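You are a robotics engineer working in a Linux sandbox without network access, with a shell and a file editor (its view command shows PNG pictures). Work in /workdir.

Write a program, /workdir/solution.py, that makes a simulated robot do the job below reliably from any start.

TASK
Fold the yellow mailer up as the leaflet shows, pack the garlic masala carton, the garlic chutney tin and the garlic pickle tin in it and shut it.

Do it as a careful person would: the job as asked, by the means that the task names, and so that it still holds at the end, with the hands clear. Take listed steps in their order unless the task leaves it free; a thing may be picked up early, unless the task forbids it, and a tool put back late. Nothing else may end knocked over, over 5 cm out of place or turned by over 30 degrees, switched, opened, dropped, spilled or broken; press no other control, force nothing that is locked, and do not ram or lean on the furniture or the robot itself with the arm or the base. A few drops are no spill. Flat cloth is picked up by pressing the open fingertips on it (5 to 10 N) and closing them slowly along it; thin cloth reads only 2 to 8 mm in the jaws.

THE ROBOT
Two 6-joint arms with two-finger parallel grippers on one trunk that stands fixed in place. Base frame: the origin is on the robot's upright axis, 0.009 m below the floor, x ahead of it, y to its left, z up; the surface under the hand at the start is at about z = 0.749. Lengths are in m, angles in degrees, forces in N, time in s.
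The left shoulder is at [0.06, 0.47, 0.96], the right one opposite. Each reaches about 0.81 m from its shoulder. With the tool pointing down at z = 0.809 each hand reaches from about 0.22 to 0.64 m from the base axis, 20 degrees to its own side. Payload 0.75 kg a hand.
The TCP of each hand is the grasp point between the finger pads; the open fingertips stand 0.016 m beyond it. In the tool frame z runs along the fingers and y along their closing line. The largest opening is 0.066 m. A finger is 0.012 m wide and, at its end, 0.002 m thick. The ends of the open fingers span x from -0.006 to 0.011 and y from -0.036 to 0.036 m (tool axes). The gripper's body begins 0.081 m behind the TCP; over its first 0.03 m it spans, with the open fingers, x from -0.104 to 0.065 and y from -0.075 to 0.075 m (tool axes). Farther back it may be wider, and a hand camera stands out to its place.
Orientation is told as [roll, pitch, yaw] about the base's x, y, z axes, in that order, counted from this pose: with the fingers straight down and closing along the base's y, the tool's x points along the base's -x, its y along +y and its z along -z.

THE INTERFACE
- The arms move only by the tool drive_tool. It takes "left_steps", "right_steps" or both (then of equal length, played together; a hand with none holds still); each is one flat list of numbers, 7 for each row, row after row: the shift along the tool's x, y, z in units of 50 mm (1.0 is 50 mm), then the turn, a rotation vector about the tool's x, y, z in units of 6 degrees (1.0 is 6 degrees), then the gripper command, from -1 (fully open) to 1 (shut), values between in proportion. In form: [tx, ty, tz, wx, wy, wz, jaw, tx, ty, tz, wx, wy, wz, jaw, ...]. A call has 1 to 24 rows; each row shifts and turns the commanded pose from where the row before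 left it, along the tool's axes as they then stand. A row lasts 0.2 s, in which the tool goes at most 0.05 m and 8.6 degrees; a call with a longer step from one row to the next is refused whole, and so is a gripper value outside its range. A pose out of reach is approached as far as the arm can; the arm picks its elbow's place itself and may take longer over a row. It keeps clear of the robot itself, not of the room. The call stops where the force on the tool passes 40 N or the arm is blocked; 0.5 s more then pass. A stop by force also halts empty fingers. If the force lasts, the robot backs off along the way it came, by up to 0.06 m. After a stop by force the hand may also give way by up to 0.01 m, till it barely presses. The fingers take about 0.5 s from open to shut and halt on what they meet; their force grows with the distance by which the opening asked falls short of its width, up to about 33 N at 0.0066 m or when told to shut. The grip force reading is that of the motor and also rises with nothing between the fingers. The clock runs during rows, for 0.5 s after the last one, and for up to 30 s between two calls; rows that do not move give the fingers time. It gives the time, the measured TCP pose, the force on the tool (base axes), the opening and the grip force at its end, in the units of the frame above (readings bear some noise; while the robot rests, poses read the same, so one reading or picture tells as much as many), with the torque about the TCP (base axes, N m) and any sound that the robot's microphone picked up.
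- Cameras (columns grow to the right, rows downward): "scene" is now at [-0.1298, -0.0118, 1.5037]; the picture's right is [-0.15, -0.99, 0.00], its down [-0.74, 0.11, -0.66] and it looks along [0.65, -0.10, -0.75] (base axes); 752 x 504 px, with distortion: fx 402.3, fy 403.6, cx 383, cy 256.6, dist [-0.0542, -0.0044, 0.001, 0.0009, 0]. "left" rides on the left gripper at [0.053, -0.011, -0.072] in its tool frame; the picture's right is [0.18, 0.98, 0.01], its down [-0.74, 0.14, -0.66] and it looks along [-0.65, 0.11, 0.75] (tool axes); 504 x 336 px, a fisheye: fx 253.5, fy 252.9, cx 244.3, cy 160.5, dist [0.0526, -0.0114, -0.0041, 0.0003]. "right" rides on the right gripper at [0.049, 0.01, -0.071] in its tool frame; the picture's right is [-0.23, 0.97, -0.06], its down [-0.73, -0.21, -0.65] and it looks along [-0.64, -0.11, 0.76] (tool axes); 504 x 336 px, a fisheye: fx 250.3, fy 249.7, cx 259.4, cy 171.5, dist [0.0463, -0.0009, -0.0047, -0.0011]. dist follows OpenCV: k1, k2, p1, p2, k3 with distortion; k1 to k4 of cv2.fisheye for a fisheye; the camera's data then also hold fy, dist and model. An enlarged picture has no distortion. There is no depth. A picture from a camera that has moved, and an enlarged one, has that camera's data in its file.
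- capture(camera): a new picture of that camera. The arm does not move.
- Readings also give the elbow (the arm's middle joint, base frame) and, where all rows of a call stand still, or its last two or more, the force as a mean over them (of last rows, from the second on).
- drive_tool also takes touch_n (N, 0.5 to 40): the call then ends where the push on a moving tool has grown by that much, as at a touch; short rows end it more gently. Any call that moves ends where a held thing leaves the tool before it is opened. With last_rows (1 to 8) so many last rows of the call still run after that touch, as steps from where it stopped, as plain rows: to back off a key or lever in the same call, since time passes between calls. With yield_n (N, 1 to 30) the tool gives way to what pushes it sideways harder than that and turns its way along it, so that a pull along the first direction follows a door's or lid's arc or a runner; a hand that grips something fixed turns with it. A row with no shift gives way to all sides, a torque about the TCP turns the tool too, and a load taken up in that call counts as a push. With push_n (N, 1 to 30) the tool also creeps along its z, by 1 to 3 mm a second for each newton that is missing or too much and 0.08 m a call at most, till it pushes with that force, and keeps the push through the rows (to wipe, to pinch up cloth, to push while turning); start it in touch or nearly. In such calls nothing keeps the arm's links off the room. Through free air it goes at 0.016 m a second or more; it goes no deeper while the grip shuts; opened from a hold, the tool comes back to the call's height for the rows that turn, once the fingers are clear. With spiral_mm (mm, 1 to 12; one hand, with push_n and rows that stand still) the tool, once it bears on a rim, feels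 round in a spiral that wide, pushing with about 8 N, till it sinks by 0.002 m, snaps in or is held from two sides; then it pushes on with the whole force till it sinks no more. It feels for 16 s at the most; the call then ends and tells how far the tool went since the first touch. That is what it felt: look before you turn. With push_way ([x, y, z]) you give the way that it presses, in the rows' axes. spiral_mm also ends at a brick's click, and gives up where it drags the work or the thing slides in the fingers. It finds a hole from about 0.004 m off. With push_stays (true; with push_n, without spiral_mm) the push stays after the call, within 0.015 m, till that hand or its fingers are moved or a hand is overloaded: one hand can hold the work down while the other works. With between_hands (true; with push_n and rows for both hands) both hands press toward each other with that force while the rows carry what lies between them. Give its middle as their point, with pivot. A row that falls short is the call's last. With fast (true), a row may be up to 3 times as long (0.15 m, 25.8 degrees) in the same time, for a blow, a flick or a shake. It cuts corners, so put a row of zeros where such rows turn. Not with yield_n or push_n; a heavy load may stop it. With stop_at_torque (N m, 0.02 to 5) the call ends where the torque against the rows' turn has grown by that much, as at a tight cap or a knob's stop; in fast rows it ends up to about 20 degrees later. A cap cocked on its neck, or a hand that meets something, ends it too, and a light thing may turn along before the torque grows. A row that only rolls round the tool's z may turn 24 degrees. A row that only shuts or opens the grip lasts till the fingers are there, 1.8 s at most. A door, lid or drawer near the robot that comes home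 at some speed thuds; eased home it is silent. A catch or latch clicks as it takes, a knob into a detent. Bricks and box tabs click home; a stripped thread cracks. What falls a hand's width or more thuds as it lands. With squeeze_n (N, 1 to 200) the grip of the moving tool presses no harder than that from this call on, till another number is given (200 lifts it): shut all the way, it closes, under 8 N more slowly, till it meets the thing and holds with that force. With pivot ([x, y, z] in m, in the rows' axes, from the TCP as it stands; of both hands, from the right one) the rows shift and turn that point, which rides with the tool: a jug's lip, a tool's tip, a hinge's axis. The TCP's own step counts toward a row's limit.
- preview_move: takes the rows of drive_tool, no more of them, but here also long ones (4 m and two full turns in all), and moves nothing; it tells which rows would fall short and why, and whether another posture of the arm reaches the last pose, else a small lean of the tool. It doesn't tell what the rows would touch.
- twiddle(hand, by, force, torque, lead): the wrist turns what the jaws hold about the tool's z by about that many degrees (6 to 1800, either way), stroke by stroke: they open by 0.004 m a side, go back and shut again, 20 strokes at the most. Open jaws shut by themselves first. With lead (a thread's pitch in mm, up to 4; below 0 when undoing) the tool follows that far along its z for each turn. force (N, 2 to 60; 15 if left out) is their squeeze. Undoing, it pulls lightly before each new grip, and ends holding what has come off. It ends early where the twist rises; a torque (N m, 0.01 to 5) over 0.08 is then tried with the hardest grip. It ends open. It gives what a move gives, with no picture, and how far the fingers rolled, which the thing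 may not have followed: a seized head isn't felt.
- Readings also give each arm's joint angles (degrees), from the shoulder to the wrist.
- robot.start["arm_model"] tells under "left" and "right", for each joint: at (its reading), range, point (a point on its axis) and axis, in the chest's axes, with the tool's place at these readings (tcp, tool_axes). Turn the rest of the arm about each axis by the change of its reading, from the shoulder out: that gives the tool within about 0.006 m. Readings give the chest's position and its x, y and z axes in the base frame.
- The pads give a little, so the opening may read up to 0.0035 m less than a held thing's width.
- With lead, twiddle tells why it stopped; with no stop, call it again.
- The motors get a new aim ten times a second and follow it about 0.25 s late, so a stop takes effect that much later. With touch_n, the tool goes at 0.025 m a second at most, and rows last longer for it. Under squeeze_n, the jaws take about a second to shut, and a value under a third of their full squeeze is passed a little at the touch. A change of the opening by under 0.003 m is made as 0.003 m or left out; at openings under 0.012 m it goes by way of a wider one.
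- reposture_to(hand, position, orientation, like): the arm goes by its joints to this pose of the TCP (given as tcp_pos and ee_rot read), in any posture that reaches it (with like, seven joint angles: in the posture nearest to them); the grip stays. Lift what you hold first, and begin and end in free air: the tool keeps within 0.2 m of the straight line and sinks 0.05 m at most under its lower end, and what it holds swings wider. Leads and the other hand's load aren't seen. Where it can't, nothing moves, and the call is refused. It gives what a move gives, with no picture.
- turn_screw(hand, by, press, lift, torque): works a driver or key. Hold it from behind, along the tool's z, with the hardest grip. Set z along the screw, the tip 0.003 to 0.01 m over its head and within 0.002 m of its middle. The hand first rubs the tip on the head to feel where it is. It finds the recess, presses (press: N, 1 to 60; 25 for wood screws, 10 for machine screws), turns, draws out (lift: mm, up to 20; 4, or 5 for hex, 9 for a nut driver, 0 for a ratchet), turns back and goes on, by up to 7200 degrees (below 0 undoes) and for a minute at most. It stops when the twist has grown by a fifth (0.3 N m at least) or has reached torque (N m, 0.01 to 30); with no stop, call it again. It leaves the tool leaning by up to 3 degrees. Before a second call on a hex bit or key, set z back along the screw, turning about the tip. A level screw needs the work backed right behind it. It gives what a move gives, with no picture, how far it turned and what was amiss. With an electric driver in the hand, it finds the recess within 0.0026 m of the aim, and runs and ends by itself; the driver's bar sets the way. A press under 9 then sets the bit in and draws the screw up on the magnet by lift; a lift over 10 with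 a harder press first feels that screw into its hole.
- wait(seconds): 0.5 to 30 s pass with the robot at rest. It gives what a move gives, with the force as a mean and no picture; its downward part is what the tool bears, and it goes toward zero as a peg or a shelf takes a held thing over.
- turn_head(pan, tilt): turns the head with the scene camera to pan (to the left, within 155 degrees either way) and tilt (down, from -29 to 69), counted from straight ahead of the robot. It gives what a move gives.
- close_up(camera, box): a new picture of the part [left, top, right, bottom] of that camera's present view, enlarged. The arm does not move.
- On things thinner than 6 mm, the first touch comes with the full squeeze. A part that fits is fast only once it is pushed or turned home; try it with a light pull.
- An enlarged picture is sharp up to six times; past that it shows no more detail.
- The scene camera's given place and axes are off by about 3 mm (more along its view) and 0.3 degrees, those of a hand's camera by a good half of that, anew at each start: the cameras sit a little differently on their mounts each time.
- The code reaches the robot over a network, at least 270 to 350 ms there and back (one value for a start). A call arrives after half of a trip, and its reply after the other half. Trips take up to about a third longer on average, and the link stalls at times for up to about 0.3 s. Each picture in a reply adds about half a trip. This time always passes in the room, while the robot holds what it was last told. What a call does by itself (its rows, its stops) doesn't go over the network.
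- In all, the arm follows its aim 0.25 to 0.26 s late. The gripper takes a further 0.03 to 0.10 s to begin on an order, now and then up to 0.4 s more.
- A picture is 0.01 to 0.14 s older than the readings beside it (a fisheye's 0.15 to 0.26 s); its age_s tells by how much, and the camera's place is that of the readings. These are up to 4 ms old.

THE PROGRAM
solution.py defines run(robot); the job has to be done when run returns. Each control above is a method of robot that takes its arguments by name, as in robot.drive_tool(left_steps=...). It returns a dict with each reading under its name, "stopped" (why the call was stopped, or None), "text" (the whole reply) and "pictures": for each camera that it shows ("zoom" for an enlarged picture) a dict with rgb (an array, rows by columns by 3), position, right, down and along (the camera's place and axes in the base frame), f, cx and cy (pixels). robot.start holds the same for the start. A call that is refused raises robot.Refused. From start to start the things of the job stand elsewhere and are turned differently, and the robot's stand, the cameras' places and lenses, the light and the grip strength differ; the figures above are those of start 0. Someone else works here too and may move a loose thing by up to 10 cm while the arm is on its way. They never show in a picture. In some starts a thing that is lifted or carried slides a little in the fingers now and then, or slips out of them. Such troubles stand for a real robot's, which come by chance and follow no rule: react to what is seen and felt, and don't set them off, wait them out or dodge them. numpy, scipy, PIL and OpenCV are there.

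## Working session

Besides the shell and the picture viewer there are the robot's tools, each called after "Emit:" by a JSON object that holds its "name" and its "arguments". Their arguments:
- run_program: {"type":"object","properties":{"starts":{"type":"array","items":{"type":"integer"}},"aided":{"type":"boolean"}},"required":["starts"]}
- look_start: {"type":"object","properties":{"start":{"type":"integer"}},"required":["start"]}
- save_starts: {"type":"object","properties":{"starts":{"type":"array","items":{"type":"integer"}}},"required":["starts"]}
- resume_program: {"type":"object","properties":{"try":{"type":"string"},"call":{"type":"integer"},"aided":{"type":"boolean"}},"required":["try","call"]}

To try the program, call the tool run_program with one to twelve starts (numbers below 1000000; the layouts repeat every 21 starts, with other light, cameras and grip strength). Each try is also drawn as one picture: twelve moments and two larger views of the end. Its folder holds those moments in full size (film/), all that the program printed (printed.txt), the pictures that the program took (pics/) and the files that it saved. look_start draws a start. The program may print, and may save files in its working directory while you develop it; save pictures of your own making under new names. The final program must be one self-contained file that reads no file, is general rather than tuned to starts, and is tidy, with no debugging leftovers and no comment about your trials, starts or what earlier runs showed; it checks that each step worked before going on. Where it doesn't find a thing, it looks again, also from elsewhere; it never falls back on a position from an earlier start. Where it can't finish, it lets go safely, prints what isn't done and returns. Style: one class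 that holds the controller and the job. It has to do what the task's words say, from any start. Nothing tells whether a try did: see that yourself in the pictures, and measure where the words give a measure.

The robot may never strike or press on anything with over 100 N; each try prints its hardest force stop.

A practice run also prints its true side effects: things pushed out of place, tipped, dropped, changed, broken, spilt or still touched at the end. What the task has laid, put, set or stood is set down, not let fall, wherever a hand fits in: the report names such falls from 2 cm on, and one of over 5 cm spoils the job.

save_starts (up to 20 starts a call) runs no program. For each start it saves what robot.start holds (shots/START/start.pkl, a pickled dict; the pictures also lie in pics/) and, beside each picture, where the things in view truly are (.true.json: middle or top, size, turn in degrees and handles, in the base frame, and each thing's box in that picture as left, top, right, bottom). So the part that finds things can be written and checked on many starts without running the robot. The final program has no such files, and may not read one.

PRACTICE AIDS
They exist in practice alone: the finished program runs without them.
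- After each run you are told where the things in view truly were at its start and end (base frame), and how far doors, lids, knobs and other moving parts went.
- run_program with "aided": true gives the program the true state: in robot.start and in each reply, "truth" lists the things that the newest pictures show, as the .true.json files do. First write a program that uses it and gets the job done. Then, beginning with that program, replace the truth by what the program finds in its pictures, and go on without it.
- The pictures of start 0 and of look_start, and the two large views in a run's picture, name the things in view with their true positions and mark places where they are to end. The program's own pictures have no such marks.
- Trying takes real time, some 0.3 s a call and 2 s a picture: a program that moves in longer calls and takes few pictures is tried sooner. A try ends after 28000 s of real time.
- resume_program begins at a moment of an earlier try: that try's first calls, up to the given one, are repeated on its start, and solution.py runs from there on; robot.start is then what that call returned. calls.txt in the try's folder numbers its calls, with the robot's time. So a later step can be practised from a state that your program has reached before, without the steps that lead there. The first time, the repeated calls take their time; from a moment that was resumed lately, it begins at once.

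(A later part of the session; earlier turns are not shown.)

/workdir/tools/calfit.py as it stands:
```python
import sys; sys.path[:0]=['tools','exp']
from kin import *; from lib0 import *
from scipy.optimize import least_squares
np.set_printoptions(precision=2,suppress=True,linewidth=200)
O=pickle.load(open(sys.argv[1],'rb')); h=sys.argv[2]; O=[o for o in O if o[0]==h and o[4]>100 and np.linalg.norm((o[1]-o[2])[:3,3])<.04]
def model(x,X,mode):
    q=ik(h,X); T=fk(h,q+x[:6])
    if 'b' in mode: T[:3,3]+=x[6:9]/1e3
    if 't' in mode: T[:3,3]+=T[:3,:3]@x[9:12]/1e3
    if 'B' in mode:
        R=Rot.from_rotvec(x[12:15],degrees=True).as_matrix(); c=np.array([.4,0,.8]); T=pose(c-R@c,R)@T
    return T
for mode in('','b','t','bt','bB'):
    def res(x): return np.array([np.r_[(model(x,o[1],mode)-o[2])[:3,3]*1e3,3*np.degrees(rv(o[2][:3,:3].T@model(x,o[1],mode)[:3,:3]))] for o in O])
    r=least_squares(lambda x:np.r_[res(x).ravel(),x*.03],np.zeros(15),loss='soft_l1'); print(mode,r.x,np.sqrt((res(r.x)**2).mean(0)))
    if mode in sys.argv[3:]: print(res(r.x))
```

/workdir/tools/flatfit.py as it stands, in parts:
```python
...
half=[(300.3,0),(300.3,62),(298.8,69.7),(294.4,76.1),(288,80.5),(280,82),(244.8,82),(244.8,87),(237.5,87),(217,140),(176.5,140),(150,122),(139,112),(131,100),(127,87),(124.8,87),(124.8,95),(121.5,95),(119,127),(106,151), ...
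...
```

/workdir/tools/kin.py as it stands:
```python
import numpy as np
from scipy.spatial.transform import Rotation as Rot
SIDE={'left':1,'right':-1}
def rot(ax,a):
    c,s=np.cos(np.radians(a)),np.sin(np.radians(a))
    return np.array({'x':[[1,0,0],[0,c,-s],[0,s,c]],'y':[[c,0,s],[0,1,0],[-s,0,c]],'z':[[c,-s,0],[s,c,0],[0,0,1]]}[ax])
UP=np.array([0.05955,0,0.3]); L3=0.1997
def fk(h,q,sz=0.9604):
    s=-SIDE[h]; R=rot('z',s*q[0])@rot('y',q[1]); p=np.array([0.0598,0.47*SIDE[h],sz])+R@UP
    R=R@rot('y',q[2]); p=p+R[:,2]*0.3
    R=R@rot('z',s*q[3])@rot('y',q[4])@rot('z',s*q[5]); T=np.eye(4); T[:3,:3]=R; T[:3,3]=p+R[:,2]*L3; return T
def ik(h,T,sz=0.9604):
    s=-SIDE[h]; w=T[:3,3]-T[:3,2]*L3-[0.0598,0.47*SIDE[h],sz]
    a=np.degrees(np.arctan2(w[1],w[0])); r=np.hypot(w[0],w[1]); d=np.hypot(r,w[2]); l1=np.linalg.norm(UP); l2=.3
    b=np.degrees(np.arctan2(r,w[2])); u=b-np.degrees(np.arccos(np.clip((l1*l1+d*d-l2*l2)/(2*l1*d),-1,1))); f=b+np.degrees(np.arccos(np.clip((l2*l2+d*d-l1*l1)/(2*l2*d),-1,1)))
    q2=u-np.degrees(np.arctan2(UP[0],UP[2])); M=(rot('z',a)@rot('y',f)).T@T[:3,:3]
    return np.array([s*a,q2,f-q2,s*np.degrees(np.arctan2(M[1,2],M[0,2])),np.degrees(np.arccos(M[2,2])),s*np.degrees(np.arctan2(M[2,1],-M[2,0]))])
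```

View /workdir/v/a.png

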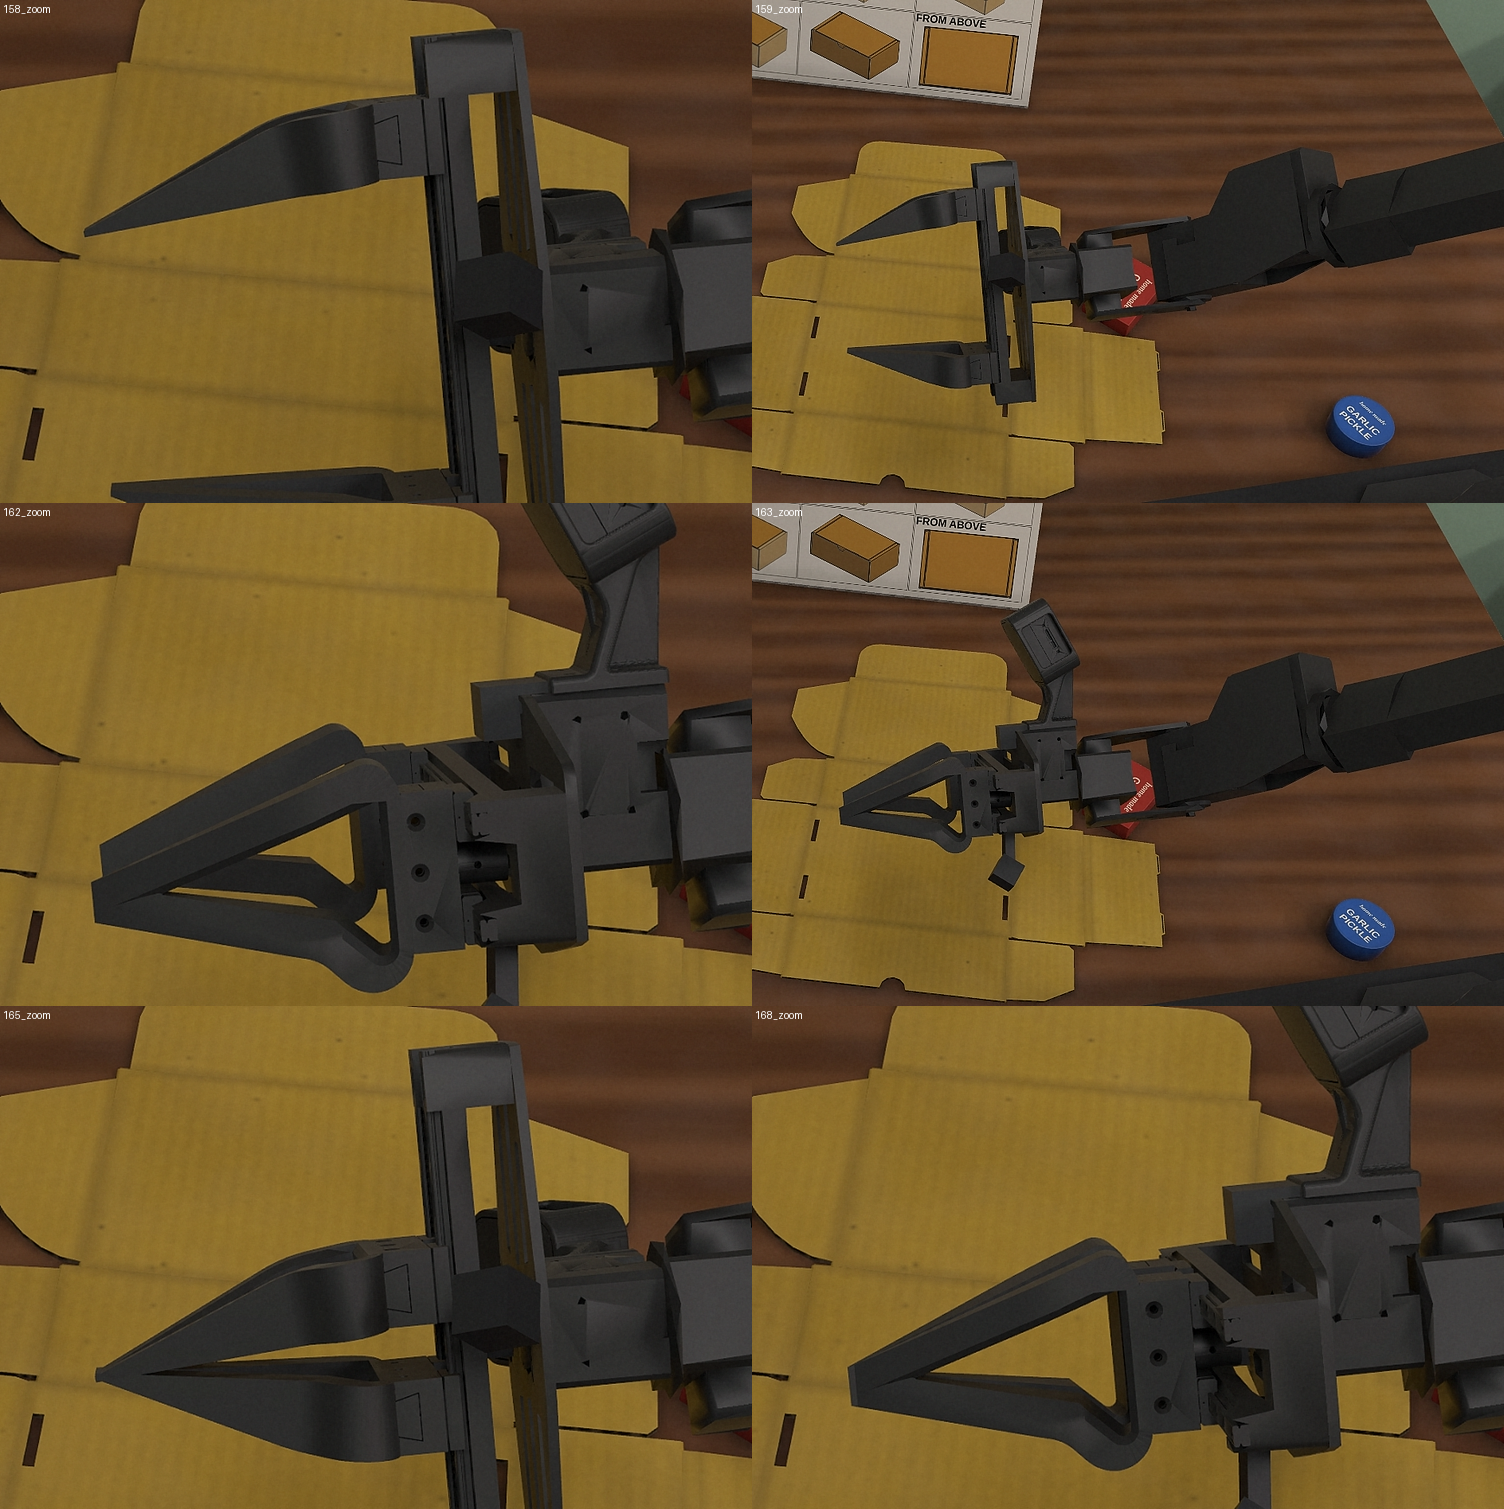

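```bash
cd /workdir
cat > exp/lib1.py <<'E'
import numpy as np, pickle, time
from scipy.spatial.transform import Rotation as Rot
np.set_printoptions(precision=1,suppress=True,linewidth=200)
SIDE={'left':1,'right':-1}; L,R='left','right'
DOWN=np.diag([-1.,1,-1]); UPPER=np.array([59.55,0,300]); FORE=300.; WRIST=199.7; TIP=np.array([2.5,0,16])
def rot(ax,a):
    c,s=np.cos(np.radians(a)),np.sin(np.radians(a))
    return np.array({'x':[[1,0,0],[0,c,-s],[0,s,c]],'y':[[c,0,s],[0,1,0],[-s,0,c]],'z':[[c,-s,0],[s,c,0],[0,0,1]]}[ax])
def pose(p=(0,0,0),R=np.eye(3)):
    T=np.eye(4); T[:3,:3]=R; T[:3,3]=p; return T
def rv(R): return Rot.from_matrix(R).as_rotvec(degrees=True)
def cs(a): return np.cos(np.radians(a))
def sn(a): return np.sin(np.radians(a))
def fk(h,q):
    s=-SIDE[h]; R=rot('z',s*q[0])@rot('y',q[1]); p=np.array([60,470*SIDE[h],960])+R@UPPER
    R=R@rot('y',q[2]); p=p+R[:,2]*FORE
    R=R@rot('z',s*q[3])@rot('y',q[4])@rot('z',s*q[5]); return pose(p+R[:,2]*WRIST,R)
def ik(h,T):
    s=-SIDE[h]; w=T[:3,3]-T[:3,2]*WRIST-[60,470*SIDE[h],960]
    a=np.degrees(np.arctan2(w[1],w[0])); r=np.hypot(w[0],w[1]); d=np.hypot(r,w[2]); l1=np.linalg.norm(UPPER); l2=FORE
    b=np.degrees(np.arctan2(r,w[2])); u=b-np.degrees(np.arccos(np.clip((l1*l1+d*d-l2*l2)/(2*l1*d),-1,1))); f=b+np.degrees(np.arccos(np.clip((l2*l2+d*d-l1*l1)/(2*l2*d),-1,1)))
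    q2=u-np.degrees(np.arctan2(UPPER[0],UPPER[2])); M=(rot('z',a)@rot('y',f)).T@T[:3,:3]
    return np.array([s*a,q2,f-q2,s*np.degrees(np.arctan2(M[1,2],M[0,2])),np.degrees(np.arccos(M[2,2])),s*np.degrees(np.arctan2(M[2,1],-M[2,0]))])
def blend(A,B,t): return pose(A[:3,3]+(B[:3,3]-A[:3,3])*t,A[:3,:3]@Rot.from_rotvec(rv(A[:3,:3].T@B[:3,:3])*t,degrees=True).as_matrix())
class B:
    def __init__(s,robot):
        s.r=robot; s.last=robot.start; s.log=[]
        s.delta={R:np.array([0,1.02,-1.31,-.67,1.94,1.34]),L:np.array([-1.1,-.64,.44,3.91,-.23,.57])}
        s.aim={h:s.read(h) for h in SIDE}; s.want={h:ik(h,s.aim[h]) for h in SIDE}
        s.slip={h:np.zeros(6) for h in SIDE}; s.bias={h:np.zeros(6) for h in SIDE}; s.gap={h:s.last[h+'_gripper_width']*1e3 for h in SIDE}
        s.M=pose([341,27,741.3],rot('z',-3.6)); s.truth=robot.start.get('truth')
    def read(s,h): return pose(np.array(s.last[h+'_tcp_pos'])*1e3,Rot.from_euler('xyz',s.last[h+'_ee_rot'],degrees=True).as_matrix()@DOWN)
    def tip(s,h,q=None): return fk(h,(ik(h,s.read(h)) if q is None else q)+s.delta[h])@pose(TIP)
    def at(s,h,p,out=0,lean=0,spin=90,gap=0,finger=0):
        Rm=rot('x',-out)@rot('y',lean)@rot('z',-spin)@DOWN; S=np.diag([1,SIDE[h],1,1])
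        return s.M@S@pose(np.array(p,float)-Rm[:,1]*finger*gap/2,Rm)@S,gap
    def move(s,way,step=25,turn=6,still=0,free=False,**kw):
        rows={h:[] for h in way}; way={h:(w if isinstance(w,list) else [w]) for h,w in way.items()}
        now={h:s.tip(h,s.want[h]) for h in way}
        for k in range(max(map(len,way.values()))):
            tg={h:w[min(k,len(w)-1)] for h,w in way.items()}
            n=int(np.ceil(max(max(np.linalg.norm((T-now[h])[:3,3])/step,np.linalg.norm(rv(now[h][:3,:3].T@T[:3,:3]))/turn,.1) for h,(T,g) in tg.items())))
            for h,(T,g) in tg.items():
                for i in range(1,n+1):
                    q=ik(h,blend(now[h],T,i/n)@pose(-TIP))-s.delta[h]
                    s.slip[h]=np.clip(s.slip[h]+(q-s.want[h])/.08,-1,1); s.want[h]=q
                    load=sn(q[1]+11)+.5*sn(q[1]+q[2]); half=np.array([.15,.2+.5*load,.37,.22,.2,.18]); mid=np.array([0,half[1]-.38,-.05,0,.15,0])
                    A=fk(h,q-mid-s.bias[h]+half*s.slip[h]); D=np.linalg.inv(s.aim[h])@A; s.aim[h]=A
                    rows[h].append([*(D[:3,3]/50),*(rv(D[:3,:3])/6),1-g/33])
                now[h]=T; s.gap[h]=g
        for h in rows: rows[h]+=[[0]*6+rows[h][-1][6:]]*still
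        for i in range(0,len(rows[h]),24):
            s.last=r=s.r.drive_tool(**{h+'_steps':[float(x) for row in rows[h][i:i+24] for x in row] for h in rows},**kw)
            extra=[l for l in r['text'].split('\n') if l and not l.startswith(('left_','right_','clock','chest','head')) and 'joints allow' not in l]
            if extra: print('  !',extra)
            if r['stopped'] or 'out of reach' in r['text']:
                for h in rows: s.aim[h]=s.read(h); s.want[h]=ik(h,s.aim[h])
                return False
        if free:
            for h in rows: s.bias[h]+=.7*(ik(h,s.read(h))-s.want[h])
        return True
    def rep(s,tag,pic=False,hands=SIDE):
        r=s.last
        if pic:
            c=s.r.start['pictures']['scene'] if 'scene' in s.r.start.get('pictures',{}) else s.__dict__.get('cam') or s.r.capture(camera='scene')['pictures']['scene']; s.cam=c
            d=(s.M@[20,0,50,1])[:3]/1e3-c['position']; u=c['cx']+c['f']*(d@c['right'])/(d@c['along']); v=c['cy']+c['f']*(d@c['down'])/(d@c['along'])
            r=s.r.close_up(camera='scene',box=[int(u-114),int(v-76),int(u+114),int(v+76)]) if pic is True else s.r.capture(camera=pic)
        o=f"{tag} t{s.last['clock']}"
        for h in hands:
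            p=(np.linalg.inv(s.M)@s.tip(h))[:3,3]; w=(np.linalg.inv(s.M)@s.tip(h,s.want[h]))[:3,3]
            o+=f" {h[0]}{p}e{p-w}"
        for t in sorted(r.get('truth',[]),key=lambda t:t['name']):
            if t['name']=='yellow mailer': o+=f" M{(np.linalg.inv(s.M)@[*np.array(t['centre'])*1e3,1])[:3].round()} y{t['yaw']+90:.0f} t{t['tilt']}"
            elif 'now' in t and abs(t['now'])>.5: o+=' '+''.join(w[0] for w in t['name'].split()[2:])+f"{t['now']:.0f}"
        print(' '.join(o.split()))
E
cat > exp/e3.py <<'E'
def run(robot):
    b=B(robot)
    f=lambda x,z:b.at(R,[x,50,z],out=15,lean=-25,gap=66,finger=-1)
    hold=lambda z:b.at(L,[35,55,z],out=35)
    b.move({L:b.at(L,[35,150,100],out=35),R:b.at(R,[-100,120,100],out=15,lean=-25,gap=66)},free=True)
    b.move({L:hold(15),R:f(-132,15)},free=True); b.rep('pre',1)
    for z in(6,2,-2,-6):
        b.move({L:hold(z-2),R:f(-132,z)},step=3); b.rep(f'z{z}')
    b.move({R:f(-132,-1)},step=3)
    for x in(-126,-123,-120):
        b.move({R:f(x,-1)},step=3); b.rep(f'x{x}')
    b.move({R:[f(-119,5),f(-117,12)]},step=2); b.rep('lift'); b.rep('lift',1)
    b.move({R:[f(-105,12)]},step=2); b.rep('under',R)
    arc=lambda a,r=48:f(-61.5-r*cs(a)-2*sn(a),r*sn(a)-2*cs(a))
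    a0=15
    for a in(45,90,120,150):
        b.move({R:[arc(t) for t in np.linspace(a0,a,8)]},step=8); b.rep(f'push{a}',1)
        a0=max(5,a-80)
        b.move({R:[arc(t) for t in np.linspace(a,a0,8)]},step=8); b.rep(f'back{a0}',1)
    b.last=robot.wait(seconds=15); b.rep('wait',1)
E
cat exp/lib1.py exp/e3.py > solution.py
```

```text
(no output)
```

Emit:
{"name": "run_program", "arguments": {"starts": [3], "aided": true}}

```text
start 3: the program crashed; ended at 6 s after 3 calls; force stops 0; side effects: none; picture: runs/005_start3/film.png
truly, at the start (base frame, m): yellow mailer middle [0.341, 0.027, 0.741], turned -94.0 degrees; garlic masala carton middle [0.335, 0.349, 0.75], turned -116.0 degrees; yellow mailer inside top [0.345, 0.027, 0.743], turned -94.0 degrees; garlic chutney tin middle [0.393, -0.288, 0.749], turned -113.0 degrees; garlic pickle tin middle [0.505, -0.345, 0.751], turned 167.0 degrees; yellow mailer left outer wall middle [0.35, 0.157, 0.741], turned to 0.0 degrees (shut 90.0, open 0.0); yellow mailer left wall top middle [0.353, 0.192, 0.741], turned to 0.0 degrees (shut 90.0, open 0.0); yellow mailer left front ear middle [0.258, 0.156, 0.741], turned to -0.0 degrees (shut 90.0, open 0.0); yellow mailer right inner wall middle [0.328, -0.171, 0.741], turned to 0.0 degrees (shut 90.0, open 0.0); yellow mailer right wall top middle [0.33, -0.137, 0.741], turned to 0.0 degrees (shut 90.0, open 0.0); yellow mailer front wall middle [0.249, 0.034, 0.741], turned to 0.0 degrees (shut 90.0, open 0.0); yellow mailer left back ear middle [0.441, 0.143, 0.741], turned to 0.0 degrees (shut 90.0, open 0.0); yellow mailer right outer wall middle [0.332, -0.102, 0.741], turned to 0.0 degrees (shut 90.0, open 0.0); yellow mailer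 left inner wall middle [0.355, 0.226, 0.741], turned to 0.0 degrees (shut 90.0, open 0.0); yellow mailer back wall middle [0.434, 0.021, 0.741], turned to -0.0 degrees (shut 90.0, open 0.0); yellow mailer right front ear middle [0.241, -0.089, 0.741], turned to -0.0 degrees (shut 90.0, open 0.0)
truly, at the end (base frame, m): yellow mailer middle [0.341, 0.027, 0.741], turned -94.0 degrees; garlic masala carton middle [0.335, 0.349, 0.75], turned -116.0 degrees; yellow mailer inside top [0.345, 0.027, 0.743], turned -94.0 degrees; garlic chutney tin middle [0.393, -0.288, 0.749], turned -113.0 degrees; garlic pickle tin middle [0.505, -0.345, 0.751], turned 167.0 degrees; yellow mailer left outer wall middle [0.35, 0.157, 0.741], turned to 0.0 degrees (shut 90.0, open 0.0); yellow mailer left wall top middle [0.353, 0.192, 0.741], turned to 0.0 degrees (shut 90.0, open 0.0); yellow mailer right front ear middle [0.241, -0.089, 0.741], turned to -0.0 degrees (shut 90.0, open 0.0); yellow mailer left back ear middle [0.441, 0.143, 0.741], turned to 0.0 degrees (shut 90.0, open 0.0); yellow mailer left inner wall middle [0.355, 0.226, 0.741], turned to 0.0 degrees (shut 90.0, open 0.0); yellow mailer right outer wall middle [0.332, -0.102, 0.741], turned to 0.0 degrees (shut 90.0, open 0.0); yellow mailer left front ear middle [0.258, 0.156, 0.741], turned to -0.0 degrees (shut 90.0, open 0.0); yellow mailer right wall top middle [0.33, -0.137, 0.741], turned to 0.0 degrees (shut 90.0, open 0.0); yellow mailer front wall middle [0.249, 0.034, 0.741], turned to 0.0 degrees (shut 90.0, open 0.0); yellow mailer back wall middle [0.434, 0.021, 0.741], turned to -0.0 degrees (shut 90.0, open 0.0); yellow mailer right inner wall middle [0.328, -0.171, 0.741], turned to 0.0 degrees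 (shut 90.0, open 0.0)
truly, parts that move: yellow mailer left outer wall turns from 90 (shut) to 0 (open) degrees: 0 at the start, 0 to 0 on the way, 0 at the end; yellow mailer left wall top turns from 90 (shut) to 0 (open) degrees: 0 at the start, 0 to 0 on the way, 0 at the end; yellow mailer left front ear turns from 90 (shut) to 0 (open) degrees: -0 at the start, -0 to -0 on the way, -0 at the end; yellow mailer right inner wall turns from 90 (shut) to 0 (open) degrees: 0 at the start, 0 to 0 on the way, 0 at the end; yellow mailer right wall top turns from 90 (shut) to 0 (open) degrees: 0 at the start, 0 to 0 on the way, 0 at the end; yellow mailer front wall turns from 90 (shut) to 0 (open) degrees: 0 at the start, 0 to 0 on the way, 0 at the end; yellow mailer left back ear turns from 90 (shut) to 0 (open) degrees: 0 at the start, 0 to 0 on the way, 0 at the end; yellow mailer right outer wall turns from 90 (shut) to 0 (open) degrees: 0 at the start, 0 to 0 on the way, 0 at the end
  ! ["right hand out of reach, approached as far as the arm can: row 2 (row 2: the arm would meet the robot's body; short by 0.016 m and 0.0 degrees)"]
Traceback (most recent call last):
  File "solution.py", line 81, in run
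    b.move({L:hold(15),R:f(-132,15)},free=True); b.rep('pre',1)
                                                 ~~~~~^^^^^^^^^
  File "solution.py", line 67, in rep
    r=s.r.close_up(camera='scene',box=[int(u-114),int(v-76),int(u+114),int(v+76)]) if pic is True else s.r.capture(camera=pic)
                                                                                                       ~~~~~~~~~~~^^^^^^^^^^^^
Refused: no such camera
```

```bash
cd /workdir; python3 -c "
import pickle,cv2,numpy as np
np.set_printoptions(precision=3,suppress=True)
def bp(s,pts,z):
    c=pickle.load(open(f'shots/{s}/start.pkl','rb'))['pictures']['scene']
    K=np.array([[c['f'],0,c['cx']],[0,c['fy'],c['cy']],[0,0,1]])
    n=cv2.undistortPoints(np.array(pts,float)[:,None],K,c['dist'])[:,0]; d=n[:,:1]*c['right']+n[:,1:]*c['down']+c['along']
    return c['position']+d*((z-c['position'][2])/d[:,2])[:,None]
print(bp(10,[(126,267),(631,272),(44,475),(714,486)],.833))
print(bp(0,[(63,345),(718,376),(188,141),(305,188),(445,196)],.749))
"
sed -i 's/if pic is True else/if pic==1 else/' exp/lib1.py
cat > exp/e4.py <<'E'
def run(robot):
    b=B(robot)
    b.move({L:b.at(L,[35,150,100],out=35),R:b.at(R,[0,120,100],gap=0)},free=True)
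    def pv(tag,way):
        st={}
        for h,Ts in way.items():
            A=b.aim[h]; st[h+'_steps']=[]
            for T in Ts:
                D=np.linalg.inv(A)@T; A=T; st[h+'_steps']+=[*map(float,D[:3,3]/50),*map(float,rv(D[:3,:3])/6),1]
        r=robot.preview_move(**st); print(tag,r['text'][:170].replace('\n',' '))
    for z in(700,750,780,820,860,900):
        pv(f'spin90 z{z} x=260-10i',{R:[pose([260-10*i,-100,z],rot('z',90)@DOWN) for i in range(1,20)]})
    for z in(750,820):
        pv(f'spin0 z{z} x=260-10i',{R:[pose([260-10*i,-100,z],DOWN) for i in range(1,20)]})
    for out,spin in((0,0),(0,90),(30,0),(30,90),(30,-90),(45,90)):
        pv(f'hands out{out} spin{spin} y=130-5i',{h:[pose([350,s*(130-5*i),850],rot('x',-s*out)@rot('z',-s*spin)@DOWN) for i in range(1,25)] for h,s in SIDE.items()})
E
cat exp/lib1.py exp/e4.py > solution.py
```

```text
[[ 0.179  0.609  0.833]
 [ 0.176 -0.604  0.833]
 [-0.24   0.603  0.833]
 [-0.242 -0.597  0.833]]
[[ 0.378  0.615  0.749]
 [ 0.098 -0.744  0.749]
 [ 1.143  0.469  0.749]
 [ 0.823  0.075  0.749]
 [ 0.725 -0.323  0.749]]
```

Emit:
{"name": "run_program", "arguments": {"starts": [3]}}

```text
start 3: the program ran to its end; ended at 10 s after 15 calls; force stops 0; side effects: none; picture: runs/006_start3/film.png
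truly, at the start (base frame, m): yellow mailer middle [0.341, 0.027, 0.741], turned -94.0 degrees; garlic masala carton middle [0.335, 0.349, 0.75], turned -116.0 degrees; yellow mailer inside top [0.345, 0.027, 0.743], turned -94.0 degrees; garlic chutney tin middle [0.393, -0.288, 0.749], turned -113.0 degrees; garlic pickle tin middle [0.505, -0.345, 0.751], turned 167.0 degrees; yellow mailer left outer wall middle [0.35, 0.157, 0.741], turned to 0.0 degrees (shut 90.0, open 0.0); yellow mailer left wall top middle [0.353, 0.192, 0.741], turned to 0.0 degrees (shut 90.0, open 0.0); yellow mailer left front ear middle [0.258, 0.156, 0.741], turned to -0.0 degrees (shut 90.0, open 0.0); yellow mailer right inner wall middle [0.328, -0.171, 0.741], turned to 0.0 degrees (shut 90.0, open 0.0); yellow mailer right wall top middle [0.33, -0.137, 0.741], turned to 0.0 degrees (shut 90.0, open 0.0); yellow mailer front wall middle [0.249, 0.034, 0.741], turned to 0.0 degrees (shut 90.0, open 0.0); yellow mailer left back ear middle [0.441, 0.143, 0.741], turned to 0.0 degrees (shut 90.0, open 0.0); yellow mailer right outer wall middle [0.332, -0.102, 0.741], turned to 0.0 degrees (shut 90.0, open 0.0); yellow mailer left inner wall middle [0.355, 0.226, 0.741], turned to 0.0 degrees (shut 90.0, open 0.0); yellow mailer back wall middle [0.434, 0.021, 0.741], turned to -0.0 degrees (shut 90.0, open 0.0); yellow mailer right front ear middle [0.241, -0.089, 0.741], turned to -0.0 degrees (shut 90.0, open 0.0)
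truly, at the end (base frame, m): yellow mailer middle [0.341, 0.027, 0.741], turned -94.0 degrees; garlic masala carton middle [0.335, 0.349, 0.75], turned -116.0 degrees; yellow mailer inside top [0.345, 0.027, 0.743], turned -94.0 degrees; garlic chutney tin middle [0.393, -0.288, 0.749], turned -113.0 degrees; garlic pickle tin middle [0.505, -0.345, 0.751], turned 167.0 degrees; yellow mailer right outer wall middle [0.332, -0.102, 0.741], turned to 0.0 degrees (shut 90.0, open 0.0); yellow mailer left wall top middle [0.353, 0.192, 0.741], turned to 0.0 degrees (shut 90.0, open 0.0); yellow mailer left outer wall middle [0.35, 0.157, 0.741], turned to 0.0 degrees (shut 90.0, open 0.0); yellow mailer right wall top middle [0.33, -0.137, 0.741], turned to 0.0 degrees (shut 90.0, open 0.0); yellow mailer left inner wall middle [0.355, 0.226, 0.741], turned to 0.0 degrees (shut 90.0, open 0.0); yellow mailer left back ear middle [0.441, 0.143, 0.741], turned to 0.0 degrees (shut 90.0, open 0.0); yellow mailer right inner wall middle [0.328, -0.171, 0.741], turned to 0.0 degrees (shut 90.0, open 0.0); yellow mailer right back ear middle [0.424, -0.101, 0.741], turned to 0.0 degrees (shut 90.0, open 0.0); yellow mailer right front ear middle [0.241, -0.089, 0.741], turned to -0.0 degrees (shut 90.0, open 0.0); yellow mailer left front ear middle [0.258, 0.156, 0.741], turned to -0.0 degrees (shut 90.0, open 0.0); yellow mailer back wall middle [0.434, 0.021, 0.741], turned to -0.0 degrees (shut 90.0, open 0.0)
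truly, parts that move: yellow mailer left outer wall turns from 90 (shut) to 0 (open) degrees: 0 at the start, 0 to 0 on the way, 0 at the end; yellow mailer left wall top turns from 90 (shut) to 0 (open) degrees: 0 at the start, 0 to 0 on the way, 0 at the end; yellow mailer left front ear turns from 90 (shut) to 0 (open) degrees: -0 at the start, -0 to -0 on the way, -0 at the end; yellow mailer right inner wall turns from 90 (shut) to 0 (open) degrees: 0 at the start, 0 to 0 on the way, 0 at the end; yellow mailer right wall top turns from 90 (shut) to 0 (open) degrees: 0 at the start, 0 to 0 on the way, 0 at the end; yellow mailer front wall turns from 90 (shut) to 0 (open) degrees: 0 at the start, 0 to 0 on the way, 0 at the end; yellow mailer left back ear turns from 90 (shut) to 0 (open) degrees: 0 at the start, 0 to 0 on the way, 0 at the end; yellow mailer right outer wall turns from 90 (shut) to 0 (open) degrees: 0 at the start, 0 to 0 on the way, 0 at the end
spin90 z700 x=260-10i right hand would fall short: row 2, 3, 4, 5, 6, 7, 8, 9, 10, 11, 12, 13, 14, 15, 16, 17, 18, 19 (row 2: the arm would meet the robot's body; short by 0.009 m and 0.0 degr
spin90 z750 x=260-10i right hand would fall short: row 2, 3, 4, 5, 6, 7, 8, 9, 10, 11, 12, 13, 14, 15, 16, 17, 18, 19 (row 2: the arm would meet the robot's body; short by 0.011 m and 0.0 degr
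spin90 z780 x=260-10i right hand would fall short: row 7, 8, 9, 10, 11, 12, 13, 14, 15, 16, 17, 18, 19 (row 7: the arm would meet the robot's body; short by 0.012 m and 0.0 degrees; no clear p
spin90 z820 x=260-10i right hand would fall short: row 8, 9, 10, 11, 12, 13, 14, 15, 16, 17, 18, 19 (row 8: the arm would meet the robot's body; short by 0.008 m and 0.0 degrees; no clear post
spin90 z860 x=260-10i every row is in reach
spin90 z900 x=260-10i every row is in reach
spin0 z750 x=260-10i right hand would fall short: row 3, 4, 5, 6, 7, 8, 9, 10, 11, 12, 13, 14, 15, 16, 17, 18, 19 (row 3: the arm would meet the robot's body; short by 0.007 m and 0.0 degrees
spin0 z820 x=260-10i right hand would fall short: row 8, 9, 10, 11, 12, 13, 14, 15, 16, 17, 18, 19 (row 8: the arm would meet the robot's body; short by 0.009 m and 0.0 degrees; no clear post
hands out0 spin0 y=130-5i every row is in reach
hands out0 spin90 y=130-5i left hand would fall short: row 13 (row 13: the arm would meet the other arm; short by 0.003 m and 0.0 degrees; no clear posture reaches the last pose from here; it does 
hands out30 spin0 y=130-5i every row is in reach
hands out30 spin90 y=130-5i every row is in reach
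hands out30 spin-90 y=130-5i left hand would fall short: row 1, 2, 3, 4, 5, 6, 7, 8, 9, 10, 11, 12, 13, 14, 15, 16, 17, 18, 19, 20, 21, 22, 23, 24 (row 1: joint 6 at its end (1 is at the shoulder); s
hands out45 spin90 y=130-5i every row is in reach
```

```bash
cd /workdir
cat > exp/e3.py <<'E'
def run(robot):
    b=B(robot)
    both=lambda x,y,z:{h:b.at(h,[x,y,z],out=25) for h in SIDE}
    b.move(both(20,120,100),free=True); b.move(both(20,70,15),free=True); b.rep('pre')
    b.move(both(20,70,-4),step=4); b.rep('down')
    b.move(both(80,70,-4),step=6); b.move(both(80,70,20),step=6); b.rep('dragged',1)
    b.M=b.M@pose([60,0,0])
    t=[t for t in robot.capture(camera='scene')['truth'] if t['name']=='yellow mailer'][0]; b.M[:2,3]=np.array(t['centre'][:2])*1e3
    f=lambda x,z:b.at(R,[x,50,z],out=10,lean=-20,gap=66,finger=-1)
    hold=lambda z:b.at(L,[35,55,z],out=35)
    b.move({L:hold(15),R:f(-132,15)},free=True); b.rep('pre',1)
    for z in(6,2,-2,-6):
        b.move({L:hold(z-2),R:f(-132,z)},step=3); b.rep(f'z{z}')
    b.move({R:f(-132,-1)},step=3)
    for x in(-126,-123,-120):
        b.move({R:f(x,-1)},step=3); b.rep(f'x{x}')
    b.move({R:[f(-119,5),f(-117,12)]},step=2); b.rep('lift'); b.rep('lift',1)
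    b.move({R:[f(-105,12)]},step=2); b.rep('under',R)
    arc=lambda a,r=48:f(-61.5-r*cs(a)-2*sn(a),r*sn(a)-2*cs(a))
    a0=15
    for a in(45,90,120,150):
        b.move({R:[arc(t) for t in np.linspace(a0,a,8)]},step=8); b.rep(f'push{a}',1,[R])
        a0=max(8,a-80)
        b.move({R:[arc(t) for t in np.linspace(a,a0,8)]},step=8); b.rep(f'back{a0}',1,[R])
    b.last=robot.wait(seconds=15); b.rep('wait',1)
E
cat exp/lib1.py exp/e3.py > solution.py
```

```text
(no output)
```

Emit:
{"name": "run_program", "arguments": {"starts": [3], "aided": true}}

```text
start 3: the program ran to its end; ended at 83 s after 39 calls; force stops 0; side effects: parcel is still touched; picture: runs/007_start3/film.png
truly, at the start (base frame, m): yellow mailer middle [0.341, 0.027, 0.741], turned -94.0 degrees; garlic masala carton middle [0.335, 0.349, 0.75], turned -116.0 degrees; yellow mailer inside top [0.345, 0.027, 0.743], turned -94.0 degrees; garlic chutney tin middle [0.393, -0.288, 0.749], turned -113.0 degrees; garlic pickle tin middle [0.505, -0.345, 0.751], turned 167.0 degrees; yellow mailer left outer wall middle [0.35, 0.157, 0.741], turned to 0.0 degrees (shut 90.0, open 0.0); yellow mailer left wall top middle [0.353, 0.192, 0.741], turned to 0.0 degrees (shut 90.0, open 0.0); yellow mailer left front ear middle [0.258, 0.156, 0.741], turned to -0.0 degrees (shut 90.0, open 0.0); yellow mailer right inner wall middle [0.328, -0.171, 0.741], turned to 0.0 degrees (shut 90.0, open 0.0); yellow mailer right wall top middle [0.33, -0.137, 0.741], turned to 0.0 degrees (shut 90.0, open 0.0); yellow mailer front wall middle [0.249, 0.034, 0.741], turned to 0.0 degrees (shut 90.0, open 0.0); yellow mailer left back ear middle [0.441, 0.143, 0.741], turned to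 0.0 degrees (shut 90.0, open 0.0); yellow mailer right outer wall middle [0.332, -0.102, 0.741], turned to 0.0 degrees (shut 90.0, open 0.0); yellow mailer left inner wall middle [0.355, 0.226, 0.741], turned to 0.0 degrees (shut 90.0, open 0.0); yellow mailer back wall middle [0.434, 0.021, 0.741], turned to -0.0 degrees (shut 90.0, open 0.0); yellow mailer right front ear middle [0.241, -0.089, 0.741], turned to -0.0 degrees (shut 90.0, open 0.0)
truly, at the end (base frame, m): yellow mailer middle [0.392, 0.016, 0.741], turned -96.0 degrees; garlic masala carton middle [0.335, 0.349, 0.75], turned -116.0 degrees; yellow mailer inside top [0.396, 0.016, 0.743], turned -96.0 degrees; garlic chutney tin middle [0.393, -0.288, 0.749], turned -113.0 degrees; garlic pickle tin middle [0.505, -0.345, 0.751], turned 167.0 degrees; yellow mailer left outer wall middle [0.406, 0.145, 0.741], turned to 0.0 degrees (shut 90.0, open 0.0); yellow mailer left back ear middle [0.496, 0.128, 0.741], turned to 0.1 degrees (shut 90.0, open 0.0); yellow mailer back wall middle [0.484, 0.006, 0.741], turned to -0.0 degrees (shut 90.0, open 0.0); yellow mailer left wall top middle [0.409, 0.18, 0.741], turned to 0.0 degrees (shut 90.0, open 0.0); yellow mailer front wall middle [0.299, 0.026, 0.741], turned to 0.0 degrees (shut 90.0, open 0.0); yellow mailer right front ear middle [0.287, -0.096, 0.741], turned to 0.0 degrees (shut 90.0, open 0.0); yellow mailer right outer wall middle [0.378, -0.113, 0.741], turned to -0.0 degrees (shut 90.0, open 0.0); yellow mailer left front ear middle [0.314, 0.148, 0.741], turned to 0.1 degrees (shut 90.0, open 0.0); yellow mailer left inner wall middle [0.413, 0.214, 0.741], turned to 0.0 degrees (shut 90.0, open 0.0); yellow mailer right wall top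 middle [0.374, -0.148, 0.741], turned to 0.0 degrees (shut 90.0, open 0.0); yellow mailer left lid wing middle [0.588, 0.106, 0.741], turned to 0.0 degrees (shut 90.0, open 0.0)
truly, parts that move: yellow mailer left outer wall turns from 90 (shut) to 0 (open) degrees: 0 at the start, 0 to 0 on the way, 0 at the end; yellow mailer left wall top turns from 90 (shut) to 0 (open) degrees: 0 at the start, 0 to 0 on the way, 0 at the end; yellow mailer left front ear turns from 90 (shut) to 0 (open) degrees: -0 at the start, -0 to 0.1 on the way, 0.1 at the end; yellow mailer right inner wall turns from 90 (shut) to 0 (open) degrees: 0 at the start, 0 to 0 on the way, 0 at the end; yellow mailer right wall top turns from 90 (shut) to 0 (open) degrees: 0 at the start, 0 to 0 on the way, 0 at the end; yellow mailer front wall turns from 90 (shut) to 0 (open) degrees: 0 at the start, 0 to 0.1 on the way, 0 at the end; yellow mailer left back ear turns from 90 (shut) to 0 (open) degrees: 0 at the start, 0 to 0.1 on the way, 0.1 at the end; yellow mailer right outer wall turns from 90 (shut) to 0 (open) degrees: 0 at the start, 0 to 0 on the way, -0 at the end
pre t6.0 l[20. 68.1 15.5]e[ 0. -1.9 0.5] r[ 18.2 -67.9 16.6]e[-1.8 2.1 1.6] M[ 0. -0. -0.] y-4 t0
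down t8.1 l[20.8 68.4 4.3]e[ 0.8 -1.6 8.3] r[ 19.1 -67. 2.3]e[-0.9 3. 6.3] M[ 1. -1. -0.] y-4 t0
dragged t12.8 l[79.1 70.9 17.6]e[-0.9 0.9 -2.4] r[ 80.6 -72.1 17.5]e[ 0.6 -2.1 -2.5] M[47. -4. -0.] y-6 t0
pre t16.1 l[34. 54.1 14.5]e[-1. -0.9 -0.5] r[-100.6 -50.6 26.3]e[0.4 1.3 0.2] M[ 0. 0. -0.] y-6 t0
z6 t18.3 l[36.2 54.3 6.4]e[ 1.2 -0.7 2.4] r[-99. -49.4 24.6]e[2. 2.6 7.5] M[ 0. 0. -0.] y-6 t0
z2 t19.6 l[37.1 53.8 6.2]e[ 2.1 -1.2 6.2] r[-99. -49.3 24.6]e[ 2. 2.6 11.5] M[ 1. 0. -0.] y-6 t0
z-2 t20.9 l[39.1 52.2 6.3]e[ 4.1 -2.8 10.3] r[-98.9 -49.3 24.6]e[ 2.1 2.6 15.5] M[ 2. -2. -0.] y-6 t0
z-6 t22.2 l[40.1 51.1 6.2]e[ 5.1 -3.9 14.2] r[-98.9 -49.3 24.5]e[ 2.1 2.6 19.4] M[ 3. -3. -0.] y-6 t0
x-126 t24.7 l[40.2 51. 6.2]e[ 5.2 -4. 14.2] r[-93.6 -55.3 25.9]e[ 1.4 -3.3 15.8] M[ 3. -3. -0.] y-6 t0
x-123 t26.0 l[40.2 51. 6.2]e[ 5.2 -4. 14.2] r[-90.6 -55.4 25.4]e[ 1.4 -3.4 15.3] M[ 3. -3. -0.] y-6 t0
x-120 t27.3 l[40.3 50.9 6.2]e[ 5.3 -4.1 14.2] r[-88.3 -55.1 26.1]e[ 0.7 -3.2 16. ] M[ 3. -3. -0.] y-6 t0
lift t29.8 l[40.3 50.9 6.2]e[ 5.3 -4.1 14.2] r[-85.6 -55. 37.8]e[ 0.4 -3. 14.7] M[ 3. -3. -0.] y-6 t0
lift t29.8 l[40.3 50.9 6.2]e[ 5.3 -4.1 14.2] r[-85.6 -55. 37.8]e[ 0.4 -3. 14.7] M[ 3. -3. -0.] y-6 t0
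under t32.6 l[40.3 50.8 6.2]e[ 5.3 -4.2 14.2] r[-74. -55.7 37.4]e[-0. -3.8 14.3] M[ 3. -3. -0.] y-6 t0
push45 t35.6 r[-65.6 -56. 56.8]e[ 0.2 -4. 13.1] M[ 3. -4. -0.] y-6 t0
back8 t38.7 r[-77.4 -54.4 31.3]e[ 0.9 -2.5 15.5] M[ 3. -4. -0.] y-6 t0
push90 t43.1 r[-32.4 -57. 73.7]e[ 0. -5. 14.5] M[ 3. -4. -0.] y-6 t0
back10 t47.5 r[-77.7 -55.5 31.8]e[ 0.4 -3.6 14.3] M[ 3. -4. -0.] y-6 t0
push120 t52.0 r[ -8.1 -55.7 68.3]e[ 0.1 -3.8 14.6] M[ 3. -4. -0.] y-6 t0
back40 t56.4 r[-66.6 -55.4 55.3]e[ 2. -3.4 14.9] M[ 3. -4. -0.] y-6 t0
push150 t60.9 r[ 8.9 -56.2 51.2]e[-1.2 -4.2 14.3] M[ 3. -4. -0.] y-6 t0
back70 t65.4 r[-48.5 -55. 70.1]e[ 0.2 -3.1 14.6] M[ 3. -4. -0.] y-6 t0
wait t81.8 l[41.2 50.3 6.3]e[ 6.2 -4.7 14.3] r[-48.6 -55.5 70. ]e[ 0.2 -3.6 14.4] M[ 4. -4. -0.] y-6 t0
```

```bash
cd /workdir; python3 - <<'E'
import sys; sys.path[:0]=['exp']
from lib1 import *
np.set_printoptions(precision=2,suppress=True)
def jac(h,q):
    T=fk(h,q); J=[]
    for j in range(6):
        U=fk(h,q+np.eye(6)[j]*.01); J.append(np.r_[(U-T)[:3,3]/1e3,np.radians(rv(U[:3,:3]@T[:3,:3].T))]/np.radians(.01))
    return np.array(J).T
for run,h in(('004_start3',L),('004_start3',R),('004_start0',R)):
    Lg=[l for l in pickle.load(open(f'runs/{run}/log.pkl','rb')) if l['tag']=='go'][:78]; E=[];Tq=[]
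    for l in Lg:
        r=l['reply']; C=l['cmd'][h].copy(); C[:3,3]*=1e3; q=np.delete(r[h+'_joint angles'],2)
        E.append(q-ik(h,C)); Tq.append(jac(h,q).T@np.r_[r[h+'_ft_force'],r[h+'_ft_torque']])
    E=np.array(E);Tq=np.array(Tq)
    print(run,h,'Nm/deg',np.array([np.polyfit(E[:,j],Tq[:,j],1)[0] for j in range(6)]),'corr',np.array([np.corrcoef(E[:,j],Tq[:,j])[0,1] for j in range(6)]))
E
```

```text
004_start3 left Nm/deg [ 0.75  1.54  4.51  0.18 -0.71 -0.03] corr [ 0.2   0.76  0.84  0.18 -0.18 -0.13]
004_start3 right Nm/deg [ 0.57  1.47  4.66  0.16 -1.03 -0.05] corr [ 0.13  0.68  0.82  0.19 -0.18 -0.28]
004_start0 right Nm/deg [ 0.53  1.51  3.94  0.16  0.42 -0.03] corr [ 0.18  0.73  0.77  0.2   0.11 -0.19]
```

```bash
cd /workdir
python3 - <<'E'
s=open('exp/lib1.py').read()
s=s.replace("def blend(","""KP=np.array([43,265,227,10,37,10.4])
def jac(h,q):
    f=lambda q:(fk(h,q)@[*TIP,1])[:3]; p=f(q)
    return np.array([f(q+d)-p for d in np.eye(6)*.01]).T/1e3/np.radians(.01)
def blend(""")
s=s.replace("gap=0,finger=0):","gap=0,finger=0,F=(0,0,0)):").replace("Rm)@S,gap","Rm)@S,gap,(s.M@S)[:3,:3]@F")
s=s.replace("for h,(T,g) in","for h,(T,g,F) in")
s=s.replace("A=fk(h,q-mid-s.bias[h]+half*s.slip[h])","A=fk(h,q-mid-s.bias[h]+half*s.slip[h]+np.degrees(jac(h,q).T@(s.F[h]+(F-s.F[h])*i/n)/KP))")
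s=s.replace("now[h]=T; s.gap[h]=g","now[h]=T; s.gap[h]=g; s.F[h]=F").replace("/turn,.1)","/turn,np.linalg.norm(F-s.F[h])/3,.1)")
s=s.replace("        s.M=pose([341","        s.F={h:np.zeros(3) for h in SIDE}\n        s.M=pose([341")
open('exp/lib1.py','w').write(s)
E
cat > exp/e3.py <<'E'
def sync(b):
    t=[t for t in b.r.capture(camera='scene')['truth'] if t['name']=='yellow mailer'][0]; b.M=pose([*np.array(t['centre'][:2])*1e3,741.3],rot('z',t['yaw']+90))
def run(robot):
    b=B(robot)
    both=lambda x,y,z,F=(0,0,0):{h:b.at(h,[x,y,z],out=25,F=F) for h in SIDE}
    b.move(both(20,120,100),free=True); b.move(both(20,70,15),free=True); b.rep('pre')
    b.move(both(20,70,3),step=4); b.move(both(20,70,3,(0,0,-3))); b.rep('down')
    b.move(both(100,70,3,(0,0,-3)),step=6); b.rep('drag'); b.move(both(100,70,20),step=6); b.rep('dragged')
    sync(b)
    f=lambda x,z,F=(0,0,0):b.at(R,[x,30,z],out=5,lean=-12,gap=66,finger=-1,F=F)
    hold=lambda z,F=0:b.at(L,[35,65,z],out=35,F=(0,0,-F))
    b.move({L:hold(15),R:f(-132,15)},free=True); b.rep('pre',1)
    b.move({L:[hold(4),hold(4,8)],R:[f(-132,0)]},step=3); b.rep('down')
    for x in(-124,-120,-116):
        b.move({R:f(x,0)},step=3); b.rep(f'x{x}')
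    b.move({R:[f(-124,0,(2,0,0))]},step=2); b.rep('push')
    b.move({R:[f(-124,5,(2,0,.5)),f(-122,14,(2,0,.5))]},step=2); b.rep('lift'); b.rep('lift',1)
    b.move({R:[f(-105,12)]},step=2); b.rep('under',R)
    arc=lambda a,r=48:f(-61.5-r*cs(a)-2*sn(a),r*sn(a)-2*cs(a))
    a0=15
    for a in(45,90,120,150):
        b.move({R:[arc(t) for t in np.linspace(a0,a,8)]},step=8); b.rep(f'push{a}',1,[R])
        a0=max(8,a-80)
        b.move({R:[arc(t) for t in np.linspace(a,a0,8)]},step=8); b.rep(f'back{a0}',1,[R])
    b.last=robot.wait(seconds=15); b.rep('wait',1)
E
cat exp/lib1.py exp/e3.py > solution.py
```

```text
(no output)
```

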